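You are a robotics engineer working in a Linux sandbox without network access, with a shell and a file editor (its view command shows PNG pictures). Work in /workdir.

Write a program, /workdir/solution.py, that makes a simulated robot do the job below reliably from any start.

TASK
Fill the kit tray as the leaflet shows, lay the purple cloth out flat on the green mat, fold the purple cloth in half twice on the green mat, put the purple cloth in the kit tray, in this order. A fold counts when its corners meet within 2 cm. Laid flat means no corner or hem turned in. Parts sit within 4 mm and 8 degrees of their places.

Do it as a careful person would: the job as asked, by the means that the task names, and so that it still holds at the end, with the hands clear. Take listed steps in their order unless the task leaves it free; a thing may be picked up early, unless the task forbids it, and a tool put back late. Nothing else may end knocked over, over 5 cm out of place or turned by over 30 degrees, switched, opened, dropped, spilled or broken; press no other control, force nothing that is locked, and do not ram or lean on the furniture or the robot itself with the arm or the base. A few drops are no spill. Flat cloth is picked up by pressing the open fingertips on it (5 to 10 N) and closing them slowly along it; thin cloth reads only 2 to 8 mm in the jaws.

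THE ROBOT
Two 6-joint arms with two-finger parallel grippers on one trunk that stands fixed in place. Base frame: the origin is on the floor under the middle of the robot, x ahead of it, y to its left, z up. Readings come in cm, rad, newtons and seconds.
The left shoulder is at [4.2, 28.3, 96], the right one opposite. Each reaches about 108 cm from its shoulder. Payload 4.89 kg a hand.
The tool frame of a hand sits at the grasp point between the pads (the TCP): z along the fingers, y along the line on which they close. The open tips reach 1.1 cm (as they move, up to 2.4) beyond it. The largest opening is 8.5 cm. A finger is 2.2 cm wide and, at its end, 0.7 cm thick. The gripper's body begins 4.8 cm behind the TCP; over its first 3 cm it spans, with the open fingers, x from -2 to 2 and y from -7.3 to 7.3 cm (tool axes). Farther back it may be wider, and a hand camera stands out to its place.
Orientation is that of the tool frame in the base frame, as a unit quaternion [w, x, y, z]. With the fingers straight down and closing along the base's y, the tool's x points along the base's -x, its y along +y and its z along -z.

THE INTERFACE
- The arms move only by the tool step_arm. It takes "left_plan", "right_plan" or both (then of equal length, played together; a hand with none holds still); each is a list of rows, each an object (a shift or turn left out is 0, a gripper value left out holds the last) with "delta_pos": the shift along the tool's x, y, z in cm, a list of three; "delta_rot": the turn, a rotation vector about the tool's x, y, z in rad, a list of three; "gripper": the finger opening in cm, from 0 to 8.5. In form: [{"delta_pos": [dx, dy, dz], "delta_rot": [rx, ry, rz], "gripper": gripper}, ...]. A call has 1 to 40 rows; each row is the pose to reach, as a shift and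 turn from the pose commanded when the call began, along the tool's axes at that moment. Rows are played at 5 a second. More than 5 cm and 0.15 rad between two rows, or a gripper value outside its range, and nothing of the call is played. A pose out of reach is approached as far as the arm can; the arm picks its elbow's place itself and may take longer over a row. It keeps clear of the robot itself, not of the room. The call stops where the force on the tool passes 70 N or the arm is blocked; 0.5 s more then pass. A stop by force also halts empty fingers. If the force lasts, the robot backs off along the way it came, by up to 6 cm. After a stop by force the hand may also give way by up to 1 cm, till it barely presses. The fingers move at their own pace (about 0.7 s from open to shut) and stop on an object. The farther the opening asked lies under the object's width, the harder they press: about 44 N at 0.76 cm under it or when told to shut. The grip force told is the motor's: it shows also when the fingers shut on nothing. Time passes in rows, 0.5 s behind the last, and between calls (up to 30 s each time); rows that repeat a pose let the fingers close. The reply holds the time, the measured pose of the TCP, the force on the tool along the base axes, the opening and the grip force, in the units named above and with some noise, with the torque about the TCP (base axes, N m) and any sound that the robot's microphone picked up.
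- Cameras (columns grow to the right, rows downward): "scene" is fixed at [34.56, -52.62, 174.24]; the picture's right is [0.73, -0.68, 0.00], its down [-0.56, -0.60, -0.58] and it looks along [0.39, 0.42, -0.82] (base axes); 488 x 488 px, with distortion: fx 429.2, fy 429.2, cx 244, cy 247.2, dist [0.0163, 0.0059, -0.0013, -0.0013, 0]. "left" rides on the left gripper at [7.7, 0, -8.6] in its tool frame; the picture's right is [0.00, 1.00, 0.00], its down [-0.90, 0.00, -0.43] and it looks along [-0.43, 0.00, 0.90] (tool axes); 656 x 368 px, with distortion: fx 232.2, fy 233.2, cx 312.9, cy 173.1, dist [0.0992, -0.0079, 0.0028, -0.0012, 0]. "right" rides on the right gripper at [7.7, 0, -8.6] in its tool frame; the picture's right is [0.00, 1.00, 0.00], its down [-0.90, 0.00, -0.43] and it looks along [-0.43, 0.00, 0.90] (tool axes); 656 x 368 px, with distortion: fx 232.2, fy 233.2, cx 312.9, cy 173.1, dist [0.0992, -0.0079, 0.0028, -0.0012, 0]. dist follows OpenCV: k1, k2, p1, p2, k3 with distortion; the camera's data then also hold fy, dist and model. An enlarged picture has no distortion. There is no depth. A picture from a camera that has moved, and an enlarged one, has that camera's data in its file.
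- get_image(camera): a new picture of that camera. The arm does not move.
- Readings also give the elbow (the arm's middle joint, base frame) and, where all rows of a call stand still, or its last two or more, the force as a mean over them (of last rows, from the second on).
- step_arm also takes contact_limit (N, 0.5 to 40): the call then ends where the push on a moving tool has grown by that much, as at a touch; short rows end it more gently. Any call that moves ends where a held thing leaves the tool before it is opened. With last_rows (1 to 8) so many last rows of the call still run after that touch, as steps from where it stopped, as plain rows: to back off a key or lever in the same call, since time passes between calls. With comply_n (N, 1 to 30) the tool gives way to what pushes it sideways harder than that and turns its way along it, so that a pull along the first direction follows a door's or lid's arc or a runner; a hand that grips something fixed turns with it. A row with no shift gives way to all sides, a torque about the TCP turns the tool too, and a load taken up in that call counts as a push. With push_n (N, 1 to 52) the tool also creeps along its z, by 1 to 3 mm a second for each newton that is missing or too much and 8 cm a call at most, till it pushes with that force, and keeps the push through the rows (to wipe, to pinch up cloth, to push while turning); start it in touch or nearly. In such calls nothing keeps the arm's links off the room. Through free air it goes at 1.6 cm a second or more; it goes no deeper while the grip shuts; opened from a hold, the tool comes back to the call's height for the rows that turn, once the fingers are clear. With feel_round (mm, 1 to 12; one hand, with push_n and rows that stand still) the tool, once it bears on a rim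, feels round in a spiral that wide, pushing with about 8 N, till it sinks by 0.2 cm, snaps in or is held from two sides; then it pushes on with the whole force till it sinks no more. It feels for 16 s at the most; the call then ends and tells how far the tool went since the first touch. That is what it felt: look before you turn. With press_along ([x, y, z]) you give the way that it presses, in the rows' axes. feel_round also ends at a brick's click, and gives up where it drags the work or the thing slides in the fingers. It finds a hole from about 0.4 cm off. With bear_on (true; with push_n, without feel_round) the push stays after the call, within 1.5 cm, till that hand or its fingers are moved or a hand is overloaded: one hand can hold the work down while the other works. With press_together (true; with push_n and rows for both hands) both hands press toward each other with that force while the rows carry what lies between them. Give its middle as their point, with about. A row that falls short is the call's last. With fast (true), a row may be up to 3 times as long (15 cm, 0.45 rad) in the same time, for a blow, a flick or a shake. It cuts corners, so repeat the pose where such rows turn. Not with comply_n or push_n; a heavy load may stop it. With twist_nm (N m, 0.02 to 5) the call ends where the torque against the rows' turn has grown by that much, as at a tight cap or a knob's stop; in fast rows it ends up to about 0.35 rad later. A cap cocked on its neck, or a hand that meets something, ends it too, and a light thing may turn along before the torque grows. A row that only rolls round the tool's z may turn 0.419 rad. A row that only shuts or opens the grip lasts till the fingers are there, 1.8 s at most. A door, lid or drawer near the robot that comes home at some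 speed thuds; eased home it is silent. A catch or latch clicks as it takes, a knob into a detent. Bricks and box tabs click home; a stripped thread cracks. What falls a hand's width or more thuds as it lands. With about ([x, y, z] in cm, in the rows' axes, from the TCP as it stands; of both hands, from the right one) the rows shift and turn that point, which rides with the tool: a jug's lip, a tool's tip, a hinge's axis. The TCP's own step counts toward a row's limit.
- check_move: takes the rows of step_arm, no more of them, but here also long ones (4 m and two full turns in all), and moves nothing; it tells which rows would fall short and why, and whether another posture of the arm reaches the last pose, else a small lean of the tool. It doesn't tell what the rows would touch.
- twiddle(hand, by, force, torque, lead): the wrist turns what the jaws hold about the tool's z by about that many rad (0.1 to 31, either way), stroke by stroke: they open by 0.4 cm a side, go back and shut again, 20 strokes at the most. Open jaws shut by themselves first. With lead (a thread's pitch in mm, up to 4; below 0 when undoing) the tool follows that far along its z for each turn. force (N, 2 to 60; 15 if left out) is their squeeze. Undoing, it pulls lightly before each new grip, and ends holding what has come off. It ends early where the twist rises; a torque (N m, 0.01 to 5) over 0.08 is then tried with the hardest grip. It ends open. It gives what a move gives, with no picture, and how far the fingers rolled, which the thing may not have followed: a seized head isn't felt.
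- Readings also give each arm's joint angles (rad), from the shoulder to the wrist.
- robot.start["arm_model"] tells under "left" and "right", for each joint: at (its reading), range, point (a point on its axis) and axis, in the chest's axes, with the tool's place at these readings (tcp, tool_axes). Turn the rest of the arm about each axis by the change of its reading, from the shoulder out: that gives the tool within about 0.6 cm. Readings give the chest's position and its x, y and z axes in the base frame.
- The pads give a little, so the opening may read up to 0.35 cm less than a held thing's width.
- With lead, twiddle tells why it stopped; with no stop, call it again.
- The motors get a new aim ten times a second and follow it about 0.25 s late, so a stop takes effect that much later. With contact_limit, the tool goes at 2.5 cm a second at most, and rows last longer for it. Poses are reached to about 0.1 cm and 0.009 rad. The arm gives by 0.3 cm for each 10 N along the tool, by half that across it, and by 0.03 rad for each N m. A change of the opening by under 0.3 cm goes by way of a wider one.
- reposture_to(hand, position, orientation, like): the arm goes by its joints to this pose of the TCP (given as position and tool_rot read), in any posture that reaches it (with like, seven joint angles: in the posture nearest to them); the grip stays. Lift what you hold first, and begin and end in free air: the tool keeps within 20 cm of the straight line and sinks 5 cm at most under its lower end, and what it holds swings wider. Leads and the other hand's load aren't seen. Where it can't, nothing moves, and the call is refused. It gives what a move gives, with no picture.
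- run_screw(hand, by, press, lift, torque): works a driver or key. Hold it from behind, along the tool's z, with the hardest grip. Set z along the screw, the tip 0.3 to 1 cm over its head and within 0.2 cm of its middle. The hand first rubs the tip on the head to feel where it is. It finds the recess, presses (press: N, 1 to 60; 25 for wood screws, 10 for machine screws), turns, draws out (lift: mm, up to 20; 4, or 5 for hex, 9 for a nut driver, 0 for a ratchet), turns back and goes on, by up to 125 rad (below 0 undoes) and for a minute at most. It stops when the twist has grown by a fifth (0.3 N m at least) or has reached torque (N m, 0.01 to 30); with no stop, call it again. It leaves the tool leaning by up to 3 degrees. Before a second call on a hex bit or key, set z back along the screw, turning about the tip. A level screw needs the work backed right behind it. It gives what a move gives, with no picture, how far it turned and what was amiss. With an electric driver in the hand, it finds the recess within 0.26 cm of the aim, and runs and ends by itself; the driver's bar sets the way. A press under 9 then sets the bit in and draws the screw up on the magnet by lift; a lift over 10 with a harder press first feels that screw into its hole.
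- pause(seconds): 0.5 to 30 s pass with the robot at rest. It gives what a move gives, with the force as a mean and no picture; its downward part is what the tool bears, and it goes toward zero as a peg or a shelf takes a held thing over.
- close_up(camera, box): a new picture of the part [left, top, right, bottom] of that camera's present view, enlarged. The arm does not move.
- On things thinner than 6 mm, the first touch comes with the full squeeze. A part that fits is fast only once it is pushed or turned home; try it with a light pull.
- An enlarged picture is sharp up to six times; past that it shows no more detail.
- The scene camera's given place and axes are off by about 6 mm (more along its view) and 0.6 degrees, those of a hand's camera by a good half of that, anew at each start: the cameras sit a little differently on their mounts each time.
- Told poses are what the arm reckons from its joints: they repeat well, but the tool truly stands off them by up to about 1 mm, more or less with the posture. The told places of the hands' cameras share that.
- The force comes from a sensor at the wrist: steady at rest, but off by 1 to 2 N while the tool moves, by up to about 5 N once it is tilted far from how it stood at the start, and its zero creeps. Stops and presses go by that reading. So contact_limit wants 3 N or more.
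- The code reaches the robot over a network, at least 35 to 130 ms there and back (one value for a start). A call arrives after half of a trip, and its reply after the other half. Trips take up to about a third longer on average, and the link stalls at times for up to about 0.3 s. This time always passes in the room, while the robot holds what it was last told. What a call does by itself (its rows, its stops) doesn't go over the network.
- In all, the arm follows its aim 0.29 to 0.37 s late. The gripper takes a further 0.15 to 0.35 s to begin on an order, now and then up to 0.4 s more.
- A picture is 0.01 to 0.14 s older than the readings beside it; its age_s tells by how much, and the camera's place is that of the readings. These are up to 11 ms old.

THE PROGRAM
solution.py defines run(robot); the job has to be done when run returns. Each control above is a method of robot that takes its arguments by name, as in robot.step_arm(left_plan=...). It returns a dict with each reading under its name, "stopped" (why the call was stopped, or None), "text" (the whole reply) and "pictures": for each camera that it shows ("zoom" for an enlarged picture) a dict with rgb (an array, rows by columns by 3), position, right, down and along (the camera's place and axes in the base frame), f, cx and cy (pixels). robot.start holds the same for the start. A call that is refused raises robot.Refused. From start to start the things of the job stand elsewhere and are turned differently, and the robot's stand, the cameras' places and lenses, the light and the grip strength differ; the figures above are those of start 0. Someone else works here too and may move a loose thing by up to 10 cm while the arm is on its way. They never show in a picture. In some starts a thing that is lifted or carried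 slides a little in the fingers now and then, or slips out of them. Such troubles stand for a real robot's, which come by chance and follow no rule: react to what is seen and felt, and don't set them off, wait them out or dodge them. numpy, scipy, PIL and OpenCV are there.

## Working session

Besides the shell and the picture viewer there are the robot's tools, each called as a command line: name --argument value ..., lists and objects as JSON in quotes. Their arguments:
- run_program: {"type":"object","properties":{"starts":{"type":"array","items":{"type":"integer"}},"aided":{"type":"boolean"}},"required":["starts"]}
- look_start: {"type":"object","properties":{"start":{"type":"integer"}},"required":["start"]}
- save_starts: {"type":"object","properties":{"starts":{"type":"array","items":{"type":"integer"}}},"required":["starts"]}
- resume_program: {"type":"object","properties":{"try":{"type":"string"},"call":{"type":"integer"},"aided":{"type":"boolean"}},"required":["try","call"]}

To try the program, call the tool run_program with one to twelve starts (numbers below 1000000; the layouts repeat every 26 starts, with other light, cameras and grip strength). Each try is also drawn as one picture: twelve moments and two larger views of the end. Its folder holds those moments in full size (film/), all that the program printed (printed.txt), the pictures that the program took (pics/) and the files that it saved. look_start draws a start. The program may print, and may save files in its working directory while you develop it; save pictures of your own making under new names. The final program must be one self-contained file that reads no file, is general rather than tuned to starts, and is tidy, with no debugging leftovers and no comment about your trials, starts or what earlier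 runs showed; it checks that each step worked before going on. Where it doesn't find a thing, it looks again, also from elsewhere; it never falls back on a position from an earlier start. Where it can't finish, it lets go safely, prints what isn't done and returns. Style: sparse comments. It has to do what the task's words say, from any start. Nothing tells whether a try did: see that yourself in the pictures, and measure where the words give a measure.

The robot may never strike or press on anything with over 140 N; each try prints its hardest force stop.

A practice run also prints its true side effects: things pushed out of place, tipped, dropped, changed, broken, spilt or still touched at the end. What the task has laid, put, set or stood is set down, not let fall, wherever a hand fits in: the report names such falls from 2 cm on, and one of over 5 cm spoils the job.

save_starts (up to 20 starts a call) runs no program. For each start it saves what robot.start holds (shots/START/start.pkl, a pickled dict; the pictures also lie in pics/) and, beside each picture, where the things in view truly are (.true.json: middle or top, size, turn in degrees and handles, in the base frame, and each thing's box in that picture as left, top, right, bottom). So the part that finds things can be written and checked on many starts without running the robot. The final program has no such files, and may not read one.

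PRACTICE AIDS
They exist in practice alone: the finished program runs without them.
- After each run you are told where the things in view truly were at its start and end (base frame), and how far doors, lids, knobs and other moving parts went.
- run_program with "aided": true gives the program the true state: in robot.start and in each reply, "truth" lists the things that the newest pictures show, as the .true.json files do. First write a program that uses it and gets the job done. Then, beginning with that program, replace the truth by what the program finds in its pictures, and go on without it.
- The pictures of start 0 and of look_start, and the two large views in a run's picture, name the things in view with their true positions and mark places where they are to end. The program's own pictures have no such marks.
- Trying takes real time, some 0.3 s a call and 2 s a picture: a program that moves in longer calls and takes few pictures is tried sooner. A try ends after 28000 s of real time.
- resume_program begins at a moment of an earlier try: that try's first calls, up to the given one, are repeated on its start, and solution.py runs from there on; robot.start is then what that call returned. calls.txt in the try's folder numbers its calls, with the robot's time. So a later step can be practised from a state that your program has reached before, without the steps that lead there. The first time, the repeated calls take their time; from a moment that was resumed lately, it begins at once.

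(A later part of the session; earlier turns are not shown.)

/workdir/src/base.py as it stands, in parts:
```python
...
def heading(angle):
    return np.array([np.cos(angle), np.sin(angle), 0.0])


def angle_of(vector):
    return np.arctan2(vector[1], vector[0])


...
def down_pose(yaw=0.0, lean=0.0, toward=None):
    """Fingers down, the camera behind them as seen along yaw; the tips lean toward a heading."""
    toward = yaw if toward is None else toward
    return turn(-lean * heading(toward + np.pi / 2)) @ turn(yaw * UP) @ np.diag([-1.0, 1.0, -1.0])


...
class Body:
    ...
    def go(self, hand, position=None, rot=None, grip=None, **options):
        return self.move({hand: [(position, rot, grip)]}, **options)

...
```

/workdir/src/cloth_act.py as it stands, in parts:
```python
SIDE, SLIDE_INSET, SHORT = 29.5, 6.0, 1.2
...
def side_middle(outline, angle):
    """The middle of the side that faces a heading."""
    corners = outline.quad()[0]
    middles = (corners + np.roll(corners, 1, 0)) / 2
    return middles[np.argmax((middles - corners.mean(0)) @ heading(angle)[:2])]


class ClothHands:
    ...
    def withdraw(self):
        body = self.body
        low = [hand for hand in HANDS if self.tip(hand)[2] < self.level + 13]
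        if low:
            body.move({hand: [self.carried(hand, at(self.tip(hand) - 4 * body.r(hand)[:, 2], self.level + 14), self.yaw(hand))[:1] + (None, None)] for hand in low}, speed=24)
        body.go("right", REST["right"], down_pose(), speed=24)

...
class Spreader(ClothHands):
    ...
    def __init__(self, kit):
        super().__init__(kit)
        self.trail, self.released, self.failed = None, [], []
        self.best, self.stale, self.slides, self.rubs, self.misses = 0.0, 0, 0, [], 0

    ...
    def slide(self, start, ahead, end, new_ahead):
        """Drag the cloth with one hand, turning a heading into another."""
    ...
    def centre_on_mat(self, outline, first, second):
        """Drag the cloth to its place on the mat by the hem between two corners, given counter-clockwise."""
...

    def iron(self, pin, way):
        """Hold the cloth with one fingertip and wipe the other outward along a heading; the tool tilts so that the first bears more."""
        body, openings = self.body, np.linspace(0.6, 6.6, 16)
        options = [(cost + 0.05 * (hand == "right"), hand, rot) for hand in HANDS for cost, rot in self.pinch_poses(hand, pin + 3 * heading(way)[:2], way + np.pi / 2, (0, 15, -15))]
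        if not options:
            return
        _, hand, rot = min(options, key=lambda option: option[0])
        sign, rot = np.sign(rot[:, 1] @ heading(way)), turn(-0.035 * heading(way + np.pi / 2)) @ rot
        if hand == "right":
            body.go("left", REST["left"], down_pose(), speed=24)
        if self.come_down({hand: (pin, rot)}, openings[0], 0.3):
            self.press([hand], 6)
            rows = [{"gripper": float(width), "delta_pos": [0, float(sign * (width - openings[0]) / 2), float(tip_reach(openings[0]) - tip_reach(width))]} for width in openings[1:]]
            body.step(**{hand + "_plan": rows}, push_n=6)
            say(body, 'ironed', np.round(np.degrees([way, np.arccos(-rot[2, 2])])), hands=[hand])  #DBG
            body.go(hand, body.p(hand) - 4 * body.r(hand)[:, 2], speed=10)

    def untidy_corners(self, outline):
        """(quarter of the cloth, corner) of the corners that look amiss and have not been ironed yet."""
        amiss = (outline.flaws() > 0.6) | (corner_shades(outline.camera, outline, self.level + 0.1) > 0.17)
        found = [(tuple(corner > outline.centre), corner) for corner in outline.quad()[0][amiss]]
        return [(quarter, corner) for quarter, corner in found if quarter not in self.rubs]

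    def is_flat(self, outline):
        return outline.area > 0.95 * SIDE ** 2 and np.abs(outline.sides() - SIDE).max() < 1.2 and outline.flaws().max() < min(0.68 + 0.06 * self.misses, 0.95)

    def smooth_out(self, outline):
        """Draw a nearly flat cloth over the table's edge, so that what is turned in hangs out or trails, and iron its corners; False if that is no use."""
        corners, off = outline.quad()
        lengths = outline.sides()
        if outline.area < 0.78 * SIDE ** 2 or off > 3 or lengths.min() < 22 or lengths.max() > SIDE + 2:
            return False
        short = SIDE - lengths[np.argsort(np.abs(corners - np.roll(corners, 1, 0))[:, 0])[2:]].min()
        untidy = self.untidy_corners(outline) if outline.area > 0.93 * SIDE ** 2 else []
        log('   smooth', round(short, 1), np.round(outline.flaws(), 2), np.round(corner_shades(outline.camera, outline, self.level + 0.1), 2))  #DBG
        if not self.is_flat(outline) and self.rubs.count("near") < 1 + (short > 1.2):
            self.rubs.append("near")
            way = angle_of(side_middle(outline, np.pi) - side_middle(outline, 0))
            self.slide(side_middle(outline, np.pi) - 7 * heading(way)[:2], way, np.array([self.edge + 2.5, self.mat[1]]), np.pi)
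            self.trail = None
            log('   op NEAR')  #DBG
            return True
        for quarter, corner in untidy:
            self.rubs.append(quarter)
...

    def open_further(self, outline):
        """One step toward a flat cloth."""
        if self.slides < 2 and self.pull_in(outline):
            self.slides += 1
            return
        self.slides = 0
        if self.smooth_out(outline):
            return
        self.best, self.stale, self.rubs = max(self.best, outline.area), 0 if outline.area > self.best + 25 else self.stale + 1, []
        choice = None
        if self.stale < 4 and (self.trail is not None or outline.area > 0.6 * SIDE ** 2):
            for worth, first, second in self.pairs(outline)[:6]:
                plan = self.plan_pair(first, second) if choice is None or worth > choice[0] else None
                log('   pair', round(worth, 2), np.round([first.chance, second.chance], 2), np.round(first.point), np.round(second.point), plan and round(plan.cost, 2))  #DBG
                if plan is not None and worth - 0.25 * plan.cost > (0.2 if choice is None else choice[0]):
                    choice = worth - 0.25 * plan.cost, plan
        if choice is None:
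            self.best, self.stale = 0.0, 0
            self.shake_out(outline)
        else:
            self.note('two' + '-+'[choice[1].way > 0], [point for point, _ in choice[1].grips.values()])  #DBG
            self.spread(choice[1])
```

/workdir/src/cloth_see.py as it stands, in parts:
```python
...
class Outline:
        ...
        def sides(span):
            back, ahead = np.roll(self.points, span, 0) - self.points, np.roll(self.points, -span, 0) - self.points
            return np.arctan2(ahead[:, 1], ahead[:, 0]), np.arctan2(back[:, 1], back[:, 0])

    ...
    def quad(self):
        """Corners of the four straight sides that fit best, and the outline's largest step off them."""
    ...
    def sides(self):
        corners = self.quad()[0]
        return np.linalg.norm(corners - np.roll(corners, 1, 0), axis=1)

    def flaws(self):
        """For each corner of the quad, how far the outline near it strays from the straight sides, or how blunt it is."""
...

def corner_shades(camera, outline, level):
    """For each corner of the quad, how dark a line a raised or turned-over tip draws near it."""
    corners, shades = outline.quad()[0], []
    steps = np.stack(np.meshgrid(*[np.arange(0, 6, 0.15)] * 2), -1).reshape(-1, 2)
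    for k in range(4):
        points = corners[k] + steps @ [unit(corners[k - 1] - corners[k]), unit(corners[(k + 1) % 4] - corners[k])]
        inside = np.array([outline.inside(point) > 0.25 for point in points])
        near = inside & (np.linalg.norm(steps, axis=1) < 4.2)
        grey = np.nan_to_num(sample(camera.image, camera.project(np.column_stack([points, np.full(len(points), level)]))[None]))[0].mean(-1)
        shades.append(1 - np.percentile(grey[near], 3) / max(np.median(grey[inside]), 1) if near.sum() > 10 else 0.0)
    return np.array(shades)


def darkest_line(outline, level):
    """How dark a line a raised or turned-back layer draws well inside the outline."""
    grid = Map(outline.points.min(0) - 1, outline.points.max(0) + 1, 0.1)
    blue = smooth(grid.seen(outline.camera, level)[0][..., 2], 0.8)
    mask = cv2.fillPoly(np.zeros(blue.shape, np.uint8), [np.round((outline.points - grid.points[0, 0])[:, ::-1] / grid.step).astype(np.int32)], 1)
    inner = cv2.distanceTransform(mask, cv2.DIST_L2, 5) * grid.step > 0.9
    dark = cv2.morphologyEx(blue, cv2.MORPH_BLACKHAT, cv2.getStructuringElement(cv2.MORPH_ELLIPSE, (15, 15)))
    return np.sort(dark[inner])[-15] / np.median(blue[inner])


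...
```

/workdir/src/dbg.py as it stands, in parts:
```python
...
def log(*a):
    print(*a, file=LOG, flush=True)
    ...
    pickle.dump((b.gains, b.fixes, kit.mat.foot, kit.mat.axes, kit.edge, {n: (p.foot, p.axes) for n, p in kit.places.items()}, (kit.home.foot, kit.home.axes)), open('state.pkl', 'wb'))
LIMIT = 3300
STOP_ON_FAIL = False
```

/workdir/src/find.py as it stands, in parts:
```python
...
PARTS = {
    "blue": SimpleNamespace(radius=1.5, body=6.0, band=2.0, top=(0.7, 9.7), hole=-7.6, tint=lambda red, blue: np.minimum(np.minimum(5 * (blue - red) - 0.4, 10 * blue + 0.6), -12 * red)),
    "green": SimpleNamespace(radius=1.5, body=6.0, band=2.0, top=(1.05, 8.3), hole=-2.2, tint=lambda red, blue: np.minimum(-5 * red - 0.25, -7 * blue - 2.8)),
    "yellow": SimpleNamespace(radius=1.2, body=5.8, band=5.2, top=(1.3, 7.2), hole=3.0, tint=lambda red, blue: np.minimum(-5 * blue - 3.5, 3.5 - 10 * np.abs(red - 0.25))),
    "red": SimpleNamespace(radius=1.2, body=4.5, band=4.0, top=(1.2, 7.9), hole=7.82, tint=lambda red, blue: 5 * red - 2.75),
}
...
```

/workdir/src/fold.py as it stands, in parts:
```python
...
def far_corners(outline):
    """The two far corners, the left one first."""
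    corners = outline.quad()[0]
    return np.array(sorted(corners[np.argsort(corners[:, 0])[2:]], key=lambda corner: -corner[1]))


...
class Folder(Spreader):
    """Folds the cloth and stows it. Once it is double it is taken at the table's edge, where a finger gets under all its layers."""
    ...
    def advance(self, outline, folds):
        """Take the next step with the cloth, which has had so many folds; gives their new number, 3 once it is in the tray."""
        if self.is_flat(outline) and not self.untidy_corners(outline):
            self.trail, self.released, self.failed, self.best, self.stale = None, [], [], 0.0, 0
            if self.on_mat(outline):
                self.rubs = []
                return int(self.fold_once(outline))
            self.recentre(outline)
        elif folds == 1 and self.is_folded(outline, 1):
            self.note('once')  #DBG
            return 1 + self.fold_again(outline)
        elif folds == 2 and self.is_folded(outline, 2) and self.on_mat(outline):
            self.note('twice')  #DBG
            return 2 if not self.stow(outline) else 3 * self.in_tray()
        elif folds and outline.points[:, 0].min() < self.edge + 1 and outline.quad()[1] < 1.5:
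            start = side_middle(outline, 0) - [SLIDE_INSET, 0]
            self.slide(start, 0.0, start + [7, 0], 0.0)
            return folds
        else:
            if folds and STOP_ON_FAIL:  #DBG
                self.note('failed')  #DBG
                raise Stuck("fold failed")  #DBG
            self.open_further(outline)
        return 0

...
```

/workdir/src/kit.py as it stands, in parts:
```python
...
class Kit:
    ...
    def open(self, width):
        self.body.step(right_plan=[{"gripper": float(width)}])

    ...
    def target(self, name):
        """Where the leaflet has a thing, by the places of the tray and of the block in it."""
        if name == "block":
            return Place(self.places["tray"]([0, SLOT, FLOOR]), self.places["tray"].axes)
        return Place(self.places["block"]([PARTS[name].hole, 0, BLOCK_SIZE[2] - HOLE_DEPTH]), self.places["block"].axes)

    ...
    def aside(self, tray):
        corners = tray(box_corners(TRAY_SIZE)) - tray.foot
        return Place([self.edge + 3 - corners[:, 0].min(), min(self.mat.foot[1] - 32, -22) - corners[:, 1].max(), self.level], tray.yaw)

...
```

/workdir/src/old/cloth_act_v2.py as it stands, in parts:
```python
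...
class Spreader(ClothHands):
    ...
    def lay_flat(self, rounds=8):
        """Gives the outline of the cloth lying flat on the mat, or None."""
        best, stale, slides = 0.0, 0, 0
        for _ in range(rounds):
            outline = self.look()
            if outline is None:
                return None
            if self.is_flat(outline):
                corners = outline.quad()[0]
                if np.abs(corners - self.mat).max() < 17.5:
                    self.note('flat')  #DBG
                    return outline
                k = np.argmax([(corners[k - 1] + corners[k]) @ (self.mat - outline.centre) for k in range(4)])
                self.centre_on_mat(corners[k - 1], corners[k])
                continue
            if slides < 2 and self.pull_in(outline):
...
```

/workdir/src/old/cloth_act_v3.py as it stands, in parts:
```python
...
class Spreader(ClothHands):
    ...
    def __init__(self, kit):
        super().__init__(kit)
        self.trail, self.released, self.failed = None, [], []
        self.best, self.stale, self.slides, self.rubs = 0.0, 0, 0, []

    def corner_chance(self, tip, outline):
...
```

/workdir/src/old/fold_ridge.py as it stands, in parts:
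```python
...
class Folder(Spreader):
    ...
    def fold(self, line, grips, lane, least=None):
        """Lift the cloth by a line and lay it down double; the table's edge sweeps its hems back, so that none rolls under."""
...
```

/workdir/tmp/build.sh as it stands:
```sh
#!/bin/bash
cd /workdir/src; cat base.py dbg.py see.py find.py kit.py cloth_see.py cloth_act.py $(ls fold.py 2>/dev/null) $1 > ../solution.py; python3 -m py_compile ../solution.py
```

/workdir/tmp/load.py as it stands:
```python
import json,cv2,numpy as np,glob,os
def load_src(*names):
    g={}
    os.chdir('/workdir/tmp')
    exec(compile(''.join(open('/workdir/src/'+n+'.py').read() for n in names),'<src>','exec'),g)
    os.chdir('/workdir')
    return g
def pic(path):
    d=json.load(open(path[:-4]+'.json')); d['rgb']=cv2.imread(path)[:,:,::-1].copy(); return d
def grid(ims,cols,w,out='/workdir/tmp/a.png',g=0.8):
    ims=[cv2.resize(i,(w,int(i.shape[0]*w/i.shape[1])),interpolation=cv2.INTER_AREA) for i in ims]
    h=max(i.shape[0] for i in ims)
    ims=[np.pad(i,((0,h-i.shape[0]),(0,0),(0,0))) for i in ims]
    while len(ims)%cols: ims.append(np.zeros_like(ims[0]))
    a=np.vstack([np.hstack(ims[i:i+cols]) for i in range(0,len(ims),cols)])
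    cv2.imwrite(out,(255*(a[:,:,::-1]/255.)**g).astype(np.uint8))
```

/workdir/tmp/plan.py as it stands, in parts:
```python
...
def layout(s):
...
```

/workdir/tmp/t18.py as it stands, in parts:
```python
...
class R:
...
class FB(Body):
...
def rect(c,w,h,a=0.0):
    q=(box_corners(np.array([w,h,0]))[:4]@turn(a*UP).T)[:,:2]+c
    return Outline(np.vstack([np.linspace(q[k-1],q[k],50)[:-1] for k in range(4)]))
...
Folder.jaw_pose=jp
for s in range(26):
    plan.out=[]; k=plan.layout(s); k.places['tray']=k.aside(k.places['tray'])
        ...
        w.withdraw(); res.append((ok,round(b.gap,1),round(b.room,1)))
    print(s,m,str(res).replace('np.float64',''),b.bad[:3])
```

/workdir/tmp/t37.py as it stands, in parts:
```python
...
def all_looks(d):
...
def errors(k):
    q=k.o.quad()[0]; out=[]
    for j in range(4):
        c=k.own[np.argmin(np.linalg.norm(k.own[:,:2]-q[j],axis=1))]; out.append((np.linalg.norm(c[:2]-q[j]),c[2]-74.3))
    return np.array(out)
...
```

```bash
cd /workdir && ls runs | sed 's/_start.*//' | sort | uniq -c | tail -12; cat > tmp/t42.py <<'E'
import sys; sys.path.insert(0,'/workdir/tmp')
from t37 import *
rows=[]
for run in sys.argv[1:]:
  for d in sorted(glob.glob('runs/%s_start*'%run),key=lambda d:int(d.split('start')[1])):
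    try: L=all_looks(d)
    except Exception as e: continue
    for k in L:
        if k.area>0.95*29.5**2 and np.abs(k.o.sides()-29.5).max()<1.2:
            e=errors(k); f=k.o.flaws(); sh=corner_shades(k.cam,k.o,k.level+0.1)
            for j in range(4): rows.append((f[j],sh[j],e[j,0],e[j,1],d[5:],k.t,k.act,f.max()))
import pickle; pickle.dump(rows,open('tmp/t42.pkl','wb'))
print(len(rows)//4)
for r in sorted(rows):
    if r[0]<1.1 and (r[0]>0.55 or r[1]>0.14 or r[2]>0.9 or r[3]>0.9): print('flaw %.2f shade %.2f err %.1f z %.1f %s %d %s max %.2f'%r)
E
timeout 560 python3 tmp/t42.py 061 060 059
```

```text
      1 050
      1 051
      1 052
      1 053
      1 054
      1 055
      1 056
      1 057
     12 058
      1 059
      1 060
     12 061
22
flaw 0.18 shade 0.03 err 0.3 z 0.9 061_start60 475 s max 0.51
flaw 0.35 shade 0.06 err 1.2 z 1.5 061_start77 453 FOLD max 0.59
flaw 0.36 shade 0.03 err 0.8 z 1.0 061_start71 1186 FOLD max 0.47
flaw 0.42 shade 0.18 err 0.5 z 1.4 061_start59 810 FOLD max 0.47
flaw 0.43 shade 0.06 err 1.2 z 1.5 061_start77 424 NEAR max 1.05
flaw 0.43 shade 0.04 err 0.7 z 0.9 061_start72 455 FOLD max 0.48
flaw 0.51 shade 0.11 err 0.6 z 1.2 061_start66 569 FOLD max 0.51
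flaw 0.57 shade 0.05 err 0.7 z 0.6 061_start64 1101 FOLD max 0.73
flaw 0.57 shade 0.03 err 0.8 z 0.1 061_start76 588 FOLD max 0.57
flaw 0.57 shade 0.04 err 0.5 z 0.0 061_start77 453 FOLD max 0.59
flaw 0.59 shade 0.09 err 1.0 z 0.0 061_start77 453 FOLD max 0.59
flaw 0.60 shade 0.04 err 0.7 z 0.0 061_start69 458 FOLD max 0.60
flaw 0.61 shade 0.02 err 2.5 z 0.0 061_start64 619 +W max 1.36
flaw 0.63 shade 0.11 err 0.6 z 0.0 061_start77 424 NEAR max 1.05
flaw 0.63 shade 0.03 err 0.6 z 0.0 061_start62 608 IRON max 0.86
flaw 0.70 shade 0.20 err 0.7 z -0.3 061_start77 410 s max 1.46
flaw 0.73 shade 0.03 err 0.8 z 0.0 061_start64 1101 FOLD max 0.73
flaw 0.80 shade 0.05 err 1.4 z 0.0 061_start62 643 FOLD max 0.80
flaw 0.81 shade 0.10 err 1.4 z 0.0 061_start77 424 NEAR max 1.05
flaw 0.84 shade 0.02 err 2.1 z 0.0 061_start62 521 -W max 0.84
flaw 0.86 shade 0.07 err 1.6 z 0.0 061_start62 608 IRON max 0.86
flaw 0.91 shade 0.02 err 2.2 z 0.0 061_start62 505 IRON max 0.91
flaw 0.91 shade 0.05 err 1.1 z 0.0 061_start59 748 NEAR max 1.08
flaw 0.91 shade 0.05 err 1.1 z 0.0 061_start59 778 IRON max 1.05
flaw 0.94 shade 0.08 err 1.4 z 1.9 061_start77 410 s max 1.46
flaw 0.94 shade 0.08 err 1.4 z 1.1 061_start74 550 FOLD max 0.94
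flaw 1.05 shade 0.34 err 1.4 z 2.1 061_start59 778 IRON max 1.05
flaw 1.05 shade 0.04 err 2.6 z 0.0 061_start77 424 NEAR max 1.05
flaw 1.08 shade 0.35 err 1.5 z 2.2 061_start59 748 NEAR max 1.08
```

```bash
cd /workdir && python3 - <<'E'
p='src/cloth_act.py'; s=open(p).read()
a=s.index('    def iron(self, pin, way):'); b=s.index('    def open_further(self, outline):')
s=s[:a]+'''    def is_flat(self, outline):
        return outline.area > 0.95 * SIDE ** 2 and np.abs(outline.sides() - SIDE).max() < 1.2 and outline.flaws().max() < min(0.68 + 0.04 * self.misses, 0.9)

    def smooth_out(self, outline):
        """Draw a nearly flat cloth over the table's edge, so that what is turned in hangs out or trails; False if that is no use."""
        (corners, off), lengths = outline.quad(), outline.sides()
        if outline.area < 0.78 * SIDE ** 2 or off > 3 or lengths.min() < 22 or lengths.max() > SIDE + 2:
            return False
        short = SIDE - lengths[np.argsort(np.abs(corners - np.roll(corners, 1, 0))[:, 0])[2:]].min()
        log('   smooth', round(short, 1), np.round(outline.flaws(), 2))  #DBG
        if self.rubs > (short > 1.2):
            self.misses += outline.area > 0.95 * SIDE ** 2
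            return False
        way = angle_of(side_middle(outline, np.pi) - side_middle(outline, 0))
        self.slide(side_middle(outline, np.pi) - 7 * heading(way)[:2], way, np.array([self.edge + 2.5, self.mat[1]]), np.pi)
        self.rubs, self.trail = self.rubs + 1, None
        log('   op NEAR')  #DBG
        return True

'''+s[b:]
s=s.replace('self.best, self.stale, self.slides, self.rubs, self.misses = 0.0, 0, 0, [], 0','self.best, self.stale, self.slides, self.rubs, self.misses = 0.0, 0, 0, 0, 0')
s=s.replace('else self.stale + 1, []','else self.stale + 1, 0')
open(p,'w').write(s)
p='src/fold.py'; s=open(p).read()
s=s.replace('if self.is_flat(outline) and not self.untidy_corners(outline):','if self.is_flat(outline):').replace('                self.rubs = []\n','                self.rubs = 0\n')
open(p,'w').write(s)
p='src/cloth_see.py'; s=open(p).read()
a=s.index('def corner_shades('); b=s.index('def darkest_line(')
open('tmp/shades.py','w').write(s[a:b])
s=s[:a]+s[b:]
open(p,'w').write(s)
E
grep -n "rubs\|corner_shades\|untidy" src/*.py | grep -v "^src/t_"; cat tmp/t36.py | head -30; for d in runs/061_start*; do echo $d; grep -E "\] (look|in tray|brushed|stowed) " $d/log.txt | tail -4 | cut -c1-170; done
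```

```text
src/cloth_act.py:191:        self.best, self.stale, self.slides, self.rubs, self.misses = 0.0, 0, 0, 0, 0
src/cloth_act.py:431:        if self.rubs > (short > 1.2):
src/cloth_act.py:436:        self.rubs, self.trail = self.rubs + 1, None
src/cloth_act.py:448:        self.best, self.stale, self.rubs = max(self.best, outline.area), 0 if outline.area > self.best + 25 else self.stale + 1, 0
src/fold.py:198:                self.rubs = 0
import sys,re,glob,numpy as np
# corners in the frame of the strip, ordered by height on the mat after fold 2
for run in sys.argv[1:]:
 for d in sorted(glob.glob('/workdir/runs/%s_start*'%run),key=lambda d:int(d.split('start')[1])):
    L=open(d+'/log.txt').read().splitlines(); 
    for i,l in enumerate(L):
        if '] stowed' not in l: continue
        def corners(l): return np.array(eval(re.search(r'(\[\[[^\]]*\], \[[^\]]*\], \[[^\]]*\], \[[^\]]*\]\])',l)[1]))
        j=max(k for k in range(i) if '] brushed' in L[k]); t=max(k for k in range(i) if '] turned' in L[k])
        strip=corners(L[t]); far=np.argsort(-strip[:,0])[:2]; near=np.argsort(-strip[:,0])[2:]
        on=corners(L[j]); 
        order=list(far[np.argsort(strip[far,2])])+list(near[np.argsort(-strip[near,2])])
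        yaw=np.radians(float(re.search(r'stowed (\S+)',l)[1]))
        tray=corners(next(x for x in L[i:] if 'in tray' in x))
        way=-np.array([np.cos(yaw-np.pi/2),np.sin(yaw-np.pi/2)]); side=np.array([way[1],-way[0]])
        f=lambda c:' '.join('(%4.1f %4.1f %3.1f)'%tuple(v) for v in c)
        loc=lambda c,M:np.column_stack([(c[order,:2]-c[:,:2].mean(0))@M,c[order,2]-c[:,2].min()])
        s=strip[order]; 
        print(d.split('start')[1],'strip far %4.1f %4.1f near %4.1f %4.1f'%(*(s[1]-s[0])[:2],*(s[2]-s[3])[:2]),'mat',f(loc(on,np.eye(2))),'| tray',f(loc(tray,np.column_stack([way,side]))))
runs/061_start57
runs/061_start59
[ 2129|  918] look [[87.6, -3.7, 74.6], [87.8, -3.4, 74.7], [87.8, -3.2, 75.7], [87.7, -3.5, 74.5]] 0.26 76.0 area 222 off 0.26 sides [14.59, 15.11, 15.05, 14.81] flaws [
[ 2288|  968] stowed 8 [[75.3, -28.2, 75.4], [75.7, -28.4, 75.0], [75.0, -29.3, 74.9], [75.7, -27.8, 75.5]]  | r p[83.1, -38.4, 78.4] F[-0.8, 1.9, 3.0] o0.41 g35.5
[ 2309|  974] in tray [[75.3, -28.2, 75.4], [75.7, -28.4, 75.0], [75.0, -29.3, 74.9], [75.7, -27.8, 75.5]] 0.26 76.1 area 230 off 0.59 sides [15.18, 15.25, 15.03, 15.15] 
[ 2360| 1004] in tray [[80.4, -9.1, 75.6], [80.8, -9.3, 75.2], [80.0, -10.2, 75.1], [80.8, -8.7, 75.7]] 0.26 76.3 area 231 off 0.59 sides [15.29, 15.28, 15.03, 15.21] fla
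runs/061_start60
[ 1157|  612] look [[91.4, -8.1, 74.5], [91.3, -8.2, 74.3], [91.2, -7.4, 75.9], [91.5, -7.7, 75.4]] 0.26 75.9 area 223 off 0.26 sides [14.82, 15.14, 15.07, 14.68] flaws [
[ 1314|  661] stowed 14 [[79.9, -42.6, 75.3], [80.6, -42.4, 75.9], [80.1, -43.7, 74.5], [80.3, -43.0, 74.5]]  | r p[89.3, -52.7, 78.0] F[-1.3, 1.0, 3.2] o0.47 g24.5
[ 1330|  667] in tray [[79.9, -42.6, 75.3], [80.5, -42.3, 75.8], [80.1, -43.7, 74.5], [80.3, -43.0, 74.5]] 0.26 76.2 area 231 off 0.26 sides [15.18, 15.25, 15.01, 15.29] 
[ 1378|  698] in tray [[86.8, -18.1, 75.5], [87.4, -17.8, 76.1], [86.9, -19.2, 74.7], [87.2, -18.4, 74.7]] 0.26 76.3 area 233 off 0.26 sides [15.28, 15.32, 15.13, 15.32] 
runs/061_start62
[ 1452|  750] look [[87.6, -4.0, 75.2], [87.5, -4.2, 74.6], [87.7, -3.9, 74.4], [86.5, -2.7, 74.9]] 0.25 75.9 area 222 off 0.2 sides [15.05, 14.99, 14.81, 14.78] flaws [0
[ 1633|  798] stowed 0 [[68.5, -25.9, 74.5], [68.6, -25.5, 74.5], [68.7, -25.2, 75.1], [69.9, -27.5, 74.6]]  | r p[75.1, -37.0, 78.3] F[-0.6, 0.9, 4.4] o0.43 g32.0
[ 1653|  805] in tray [[68.5, -25.9, 74.5], [68.6, -25.4, 74.5], [68.7, -25.2, 75.1], [69.9, -27.5, 74.7]] 0.26 76.3 area 228 off 0.32 sides [14.8, 15.29, 15.03, 15.33] f
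[ 1699|  832] in tray [[71.2, -8.5, 74.7], [71.3, -8.0, 74.7], [71.4, -7.7, 75.3], [72.6, -10.1, 74.8]] 0.26 76.3 area 230 off 0.31 sides [14.87, 15.32, 15.06, 15.37] fla
runs/061_start64
[ 2784| 1138] look [[70.1, -3.3, 74.5], [71.4, 23.5, 74.6], [70.6, 26.1, 74.7], [70.4, -3.4, 74.4]] 0.51 76.1 area 442 off 0.42 sides [14.65, 29.81, 14.96, 29.98] flaws [
[ 2899| 1169] look [[82.9, 15.8, 75.3], [79.0, 30.8, 74.9], [89.7, 27.7, 74.3], [83.2, 14.2, 75.0]] 0.33 77.8 area 275 off 1.36 sides [16.73, 18.19, 11.42, 30.93] flaws [
[ 3129| 1223] look [[93.8, 5.7, 74.4], [92.8, 24.6, 75.1], [88.3, 23.0, 74.3], [91.4, 1.4, 76.2]] 0.38 78.1 area 341 off 3.43 sides [16.29, 29.32, 13.71, 21.16] flaws [3.
[ 3197| 1251] look [[82.0, 14.5, 75.9], [83.9, 37.6, 74.7], [82.9, 21.6, 74.9], [86.4, 8.1, 74.5]] 0.43 78.0 area 379 off 2.94 sides [29.57, 19.95, 22.92, 17.77] flaws [0
runs/061_start66
[ 1228|  670] look [[89.2, -7.2, 74.5], [87.9, -7.8, 75.0], [88.3, -7.4, 74.3], [88.7, -7.2, 75.0]] 0.26 76.5 area 218 off 0.42 sides [14.62, 15.12, 14.59, 14.68] flaws [
[ 1392|  723] stowed 93 [[68.6, -53.3, 74.7], [69.4, -53.7, 74.7], [68.8, -53.5, 75.5], [69.5, -53.5, 74.5]]  | r p[79.4, -46.9, 78.3] F[-0.2, 0.2, 1.1] o0.38 g33.2
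[ 1412|  730] in tray [[68.6, -53.3, 74.7], [69.4, -53.7, 74.7], [68.9, -53.5, 75.5], [69.5, -53.5, 74.5]] 0.26 77.0 area 230 off 0.37 sides [15.28, 14.93, 15.47, 15.01] 
[ 1465|  760] in tray [[71.1, -29.8, 74.8], [71.9, -30.3, 74.8], [71.4, -30.0, 75.6], [72.0, -30.1, 74.6]] 0.26 77.1 area 232 off 0.36 sides [15.35, 14.91, 15.55, 15.22] 
runs/061_start69
[ 3053| 1206] look [[95.1, -8.1, 75.0], [92.6, 16.9, 75.1], [65.7, 21.2, 74.3], [66.6, -7.0, 75.3]] 0.94 76.0 area 822 off 1.89 sides [26.73, 28.91, 30.45, 29.39] flaws [
[ 3088| 1222] look [[86.0, -8.3, 75.0], [85.3, 20.6, 75.6], [60.6, 21.2, 70.0], [60.0, -7.2, 70.5]] 0.87 75.6 area 747 off 0.34 sides [29.29, 25.81, 29.15, 25.46] flaws [
[ 3117| 1237] look [[94.9, -8.3, 74.9], [93.4, 17.8, 75.3], [65.8, 21.5, 74.3], [66.3, -6.9, 75.3]] 0.95 75.9 area 836 off 1.74 sides [29.06, 30.28, 29.32, 27.63] flaws [
[ 3194| 1280] look [[99.6, -1.7, 75.0], [97.5, 23.9, 75.1], [72.1, 28.5, 74.1], [70.4, -0.8, 75.1]] 0.91 75.7 area 805 off 1.56 sides [29.65, 30.27, 28.26, 26.1] flaws [0
runs/061_start71
[ 3158| 1294] look [[87.0, -6.1, 76.5], [87.1, -7.4, 74.7], [87.3, -7.8, 74.9], [87.5, -6.5, 76.1]] 0.27 76.5 area 221 off 0.53 sides [14.81, 14.74, 15.25, 14.72] flaws [
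[ 3316| 1348] stowed 84 [[69.8, -48.9, 74.5], [69.1, -48.6, 75.1], [69.0, -49.4, 74.9], [68.9, -48.4, 74.5]]  | r p[80.5, -43.1, 78.2] F[-0.3, -0.3, 2.8] o0.4 g35.2
[ 3338| 1356] in tray [[69.8, -48.9, 74.5], [69.1, -48.6, 75.1], [69.0, -49.4, 75.0], [68.9, -48.4, 74.5]] 0.26 76.3 area 232 off 0.23 sides [15.14, 15.37, 15.03, 15.45] 
[ 3390| 1388] in tray [[77.2, -29.4, 74.6], [76.5, -29.1, 75.2], [76.4, -29.9, 75.1], [76.3, -28.9, 74.6]] 0.26 76.4 area 233 off 0.27 sides [15.11, 15.36, 15.06, 15.5] f
runs/061_start72
[ 1062|  564] look [[86.8, -7.3, 75.8], [87.5, -7.4, 74.6], [87.5, -7.3, 74.4], [87.7, -7.1, 74.4]] 0.25 75.8 area 223 off 0.24 sides [15.03, 15.09, 14.85, 14.75] flaws [
[ 1223|  612] stowed 23 [[69.9, -43.6, 74.5], [70.0, -42.8, 75.1], [70.0, -42.0, 75.1], [70.2, -41.8, 75.1]]  | r p[80.0, -50.8, 78.4] F[-0.5, 0.6, 1.8] o0.44 g28.3
[ 1240|  618] in tray [[69.9, -43.6, 74.5], [70.0, -42.8, 75.1], [70.0, -42.0, 75.1], [70.2, -41.8, 75.1]] 0.27 76.2 area 231 off 0.37 sides [15.11, 15.26, 15.01, 15.39] 
[ 1289|  647] in tray [[77.4, -19.8, 74.7], [77.6, -19.0, 75.2], [77.6, -18.2, 75.3], [77.8, -18.0, 75.3]] 0.27 76.2 area 233 off 0.38 sides [15.24, 15.22, 15.11, 15.42] 
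runs/061_start74
[ 1284|  660] look [[87.7, -6.6, 74.9], [87.6, -6.9, 74.3], [87.7, -6.5, 75.5], [87.9, -6.4, 75.1]] 0.26 75.5 area 224 off 0.24 sides [14.78, 15.03, 15.2, 14.85] flaws [0
[ 1419|  708] stowed -17 [[74.1, -30.2, 74.6], [74.7, -30.5, 76.2], [73.1, -31.0, 74.5], [74.1, -30.6, 74.5]]  | r p[76.6, -43.1, 78.4] F[-0.3, 1.5, 3.5] o0.45 g28.7
[ 1441|  715] in tray [[74.1, -30.2, 74.6], [74.6, -30.5, 76.2], [73.1, -31.0, 74.5], [74.1, -30.6, 74.5]] 0.27 76.2 area 230 off 0.68 sides [15.14, 15.01, 15.22, 15.37] 
[ 1497|  746] in tray [[78.7, -5.6, 74.9], [79.2, -5.9, 76.4], [77.7, -6.4, 74.7], [78.6, -6.0, 74.8]] 0.26 76.4 area 232 off 0.64 sides [15.24, 15.07, 15.3, 15.42] flaws
runs/061_start76
[ 1147|  699] look [[92.7, 1.1, 74.4], [92.6, 1.9, 74.3], [92.1, 2.2, 75.9], [93.0, 1.1, 74.5]] 0.26 75.9 area 227 off 0.32 sides [14.69, 15.22, 15.44, 15.0] flaws [0.21,
[ 1296|  749] stowed 0 [[73.4, -25.4, 75.0], [74.4, -25.2, 75.4], [73.5, -26.6, 74.5], [73.3, -25.7, 74.8]]  | r p[79.9, -37.0, 78.2] F[-1.0, 1.6, 4.1] o0.39 g27.7
[ 1313|  755] in tray [[73.4, -25.4, 75.0], [74.4, -25.3, 75.5], [73.5, -26.6, 74.5], [73.3, -25.7, 74.8]] 0.26 76.2 area 229 off 0.25 sides [15.19, 15.17, 14.95, 15.21] 
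[ 1351|  782] in tray [[75.3, -6.9, 75.0], [76.3, -6.8, 75.5], [75.3, -8.1, 74.6], [75.2, -7.2, 74.8]] 0.26 76.2 area 228 off 0.26 sides [15.17, 15.12, 14.95, 15.14] flaw
runs/061_start77
[ 1043|  558] look [[92.2, -4.1, 74.6], [92.2, -3.5, 75.9], [91.8, -3.2, 76.4], [92.2, -3.8, 74.4]] 0.26 76.4 area 220 off 0.25 sides [15.11, 14.79, 14.75, 14.55] flaws [
[ 1196|  608] stowed 88 [[72.8, -39.5, 74.6], [73.1, -39.4, 74.5], [73.8, -39.9, 74.5], [72.6, -39.1, 74.7]]  | r p[84.4, -33.4, 78.2] F[-1.4, 0.3, 2.1] o0.47 g23.5
[ 1216|  615] in tray [[72.9, -39.5, 74.6], [73.2, -39.4, 74.5], [73.9, -39.9, 74.5], [72.9, -39.2, 74.8]] 0.25 76.0 area 234 off 0.35 sides [15.01, 15.56, 15.25, 15.32] 
[ 1267|  645] in tray [[78.1, -19.8, 74.7], [78.4, -19.7, 74.6], [79.1, -20.1, 74.6], [78.1, -19.5, 74.9]] 0.27 76.2 area 235 off 0.35 sides [15.11, 15.57, 15.29, 15.37] 
```

```bash
cd /workdir && cat tmp/shades.py >> src/dbg.py && cat > tmp/t43.py <<'E'
exec(open('/workdir/tmp/t18.py').read().split('for s in range(26):')[0])
for s in range(26):
    plan.out=[]; k=plan.layout(s); k.places['tray']=k.aside(k.places['tray'])
    for n in ('block',*PARTS): k.places[n]=k.target(n)
    b=FB(R()); b.bad=[]; b.kit=k; k.body=b; w=Folder(k); m=w.mat; res=[]; e=w.edge
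    used=[]; d0=w.drag
    def dr(moves,o): used.append([round(float(np.arccos(-r[0][2,2])),2) for *_,r in moves.values()]); d0(moves,o)
    w.drag=dr
    for x,dy,a in ((18,0,0),(24,3,0.2),(22,-4,-0.4),(9,0,0)):
        b.gap=b.room=99; w.withdraw(); b.go('left',[m[0]-18,m[1],116],down_pose())
        o=rect(np.array([e+x-14.7,m[1]+dy]),29.4,29.4,a); c=far_corners(o)
        w.centre_on_mat(o,c[1],c[0]); w.withdraw(); res.append((used[-1],round(b.gap,1),round(b.room,1)))
    print(s,m,str(res).replace('np.float64',''),b.bad[:3])
E
python3 tmp/t43.py
```

```text
0 [81.5 11.5] [([0.0, 0.27], (11.0), (9.5)), ([0.0, 0.27], (10.9), (9.5)), ([0.0, 0.27], (10.6), (9.5)), ([0.0, 0.27], (11.0), (9.5))] []
1 [81.5 -3.5] [([0.15, 0.06], (10.5), (15.1)), ([0.15, 0.06], (10.4), (18.2)), ([0.15, 0.06], (10.1), (12.6)), ([0.15, 0.06], (10.5), (15.1))] []
2 [81.5 11.5] [([0.0, 0.27], (11.0), (14.6)), ([0.0, 0.27], (10.9), (16.2)), ([0.0, 0.27], (10.6), (11.8)), ([0.0, 0.27], (11.0), (14.6))] []
3 [81.5  1.5] [([0.09, 0.12], (10.5), (17.9)), ([0.09, 0.12], (10.4), (17.9)), ([0.09, 0.12], (10.0), (13.6)), ([0.09, 0.12], (10.5), (17.9))] []
4 [81.5  6.5] [([0.0, 0.21], (10.7), (16.7)), ([0.0, 0.21], (10.6), (16.8)), ([0.0, 0.21], (10.3), (13.1)), ([0.0, 0.21], (10.7), (16.7))] []
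5 [81.5 11.5] [([0.0, 0.27], (11.0), (13.5)), ([0.0, 0.27], (10.9), (15.4)), ([0.0, 0.27], (10.6), (11.1)), ([0.0, 0.27], (11.0), (13.6))] []
6 [81.5  1.5] [([0.09, 0.12], (10.5), (18.0)), ([0.09, 0.12], (10.4), (18.2)), ([0.09, 0.12], (10.0), (13.5)), ([0.09, 0.12], (10.5), (17.9))] []
7 [81.5 11.5] [([0.0, 0.27], (11.0), (11.0)), ([0.0, 0.27], (10.9), (13.4)), ([0.0, 0.27], (10.6), (9.6)), ([0.0, 0.27], (11.0), (11.0))] []
8 [86.5 -3.5] [([0.36, 0.27], (11.2), (12.5)), ([0.36, 0.27], (11.0), (15.4)), ([0.36, 0.27], (10.7), (10.8)), ([0.36, 0.27], (11.2), (12.5))] []
9 [86.5 -3.5] [([0.36, 0.27], (11.2), (15.9)), ([0.36, 0.27], (11.0), (15.9)), ([0.36, 0.27], (10.7), (14.4)), ([0.36, 0.27], (11.2), (15.9))] []
10 [81.5 11.5] [([0.0, 0.27], (11.0), (9.2)), ([0.0, 0.27], (10.9), (9.2)), ([0.0, 0.27], (10.6), (9.2)), ([0.0, 0.27], (11.0), (9.2))] []
11 [81.5  6.5] [([0.0, 0.21], (10.7), (16.7)), ([0.0, 0.21], (10.6), (17.2)), ([0.0, 0.21], (10.3), (13.3)), ([0.0, 0.21], (10.7), (16.7))] []
12 [86.5 11.5] [([0.18, 0.48], (11.7), (5.8)), ([0.18, 0.48], (11.6), (6.9)), ([0.18, 0.48], (11.3), (5.7)), ([0.18, 0.48], (11.7), (5.8))] []
13 [81.5  6.5] [([0.0, 0.21], (10.7), (8.7)), ([0.0, 0.21], (10.6), (10.5)), ([0.0, 0.21], (10.3), (8.4)), ([0.0, 0.21], (10.7), (8.7))] []
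14 [81.5 -3.5] [([0.15, 0.06], (10.5), (18.6)), ([0.15, 0.06], (10.4), (18.6)), ([0.15, 0.06], (10.1), (13.4)), ([0.15, 0.06], (10.5), (18.6))] []
15 [81.5 11.5] [([0.0, 0.27], (11.0), (15.9)), ([0.0, 0.27], (10.9), (15.9)), ([0.0, 0.27], (10.6), (15.9)), ([0.0, 0.27], (11.0), (15.9))] []
16 [81.5 11.5] [([0.0, 0.27], (11.0), (15.9)), ([0.0, 0.27], (10.9), (15.9)), ([0.0, 0.27], (10.6), (15.2)), ([0.0, 0.27], (11.0), (15.9))] []
17 [81.5  6.5] [([0.0, 0.21], (10.7), (10.6)), ([0.0, 0.21], (10.6), (12.9)), ([0.0, 0.21], (10.3), (10.2)), ([0.0, 0.21], (10.7), (10.6))] []
18 [81.5 11.5] [([0.0, 0.27], (11.0), (15.8)), ([0.0, 0.27], (10.9), (16.5)), ([0.0, 0.27], (10.6), (14.0)), ([0.0, 0.27], (11.0), (15.8))] []
19 [81.5  1.5] [([0.09, 0.12], (10.5), (17.9)), ([0.09, 0.12], (10.4), (18.3)), ([0.09, 0.12], (10.0), (13.6)), ([0.09, 0.12], (10.5), (17.9))] []
20 [81.5  1.5] [([0.09, 0.12], (10.5), (11.0)), ([0.09, 0.12], (10.4), (11.0)), ([0.09, 0.12], (10.0), (11.0)), ([0.09, 0.12], (10.5), (11.0))] []
21 [81.5 16.5] [([0.0, 0.39], (11.7), (9.7)), ([0.0, 0.39], (11.6), (12.0)), ([0.0, 0.39], (11.3), (8.2)), ([0.0, 0.39], (11.7), (9.7))] []
22 [81.5  6.5] [([0.0, 0.21], (10.7), (14.7)), ([0.0, 0.21], (10.6), (14.7)), ([0.0, 0.21], (10.3), (13.2)), ([0.0, 0.21], (10.7), (14.7))] []
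23 [81.5 16.5] [([0.0, 0.39], (11.7), (14.4)), ([0.0, 0.39], (11.6), (14.6)), ([0.0, 0.39], (11.3), (14.3)), ([0.0, 0.39], (11.7), (14.4))] []
24 [86.5 16.5] [([0.15, 0.6], (12.5), (8.9)), ([0.15, 0.6], (12.3), (8.9)), ([0.15, 0.6], (12.0), (8.9)), ([0.15, 0.6], (12.5), (8.9))] []
25 [86.5 11.5] [([0.18, 0.48], (11.7), (12.0)), ([0.18, 0.48], (11.6), (12.0)), ([0.18, 0.48], (11.3), (12.0)), ([0.18, 0.48], (11.7), (12.0))] []
```

```bash
cd /workdir && sed -i 's/^LIMIT = 3300/LIMIT = 3000/' src/dbg.py && tmp/build.sh main.py && python3 -c "import pyflakes" 2>/dev/null; python3 -m pyflakes solution.py 2>/dev/null | head
```

```text
(no output)
```

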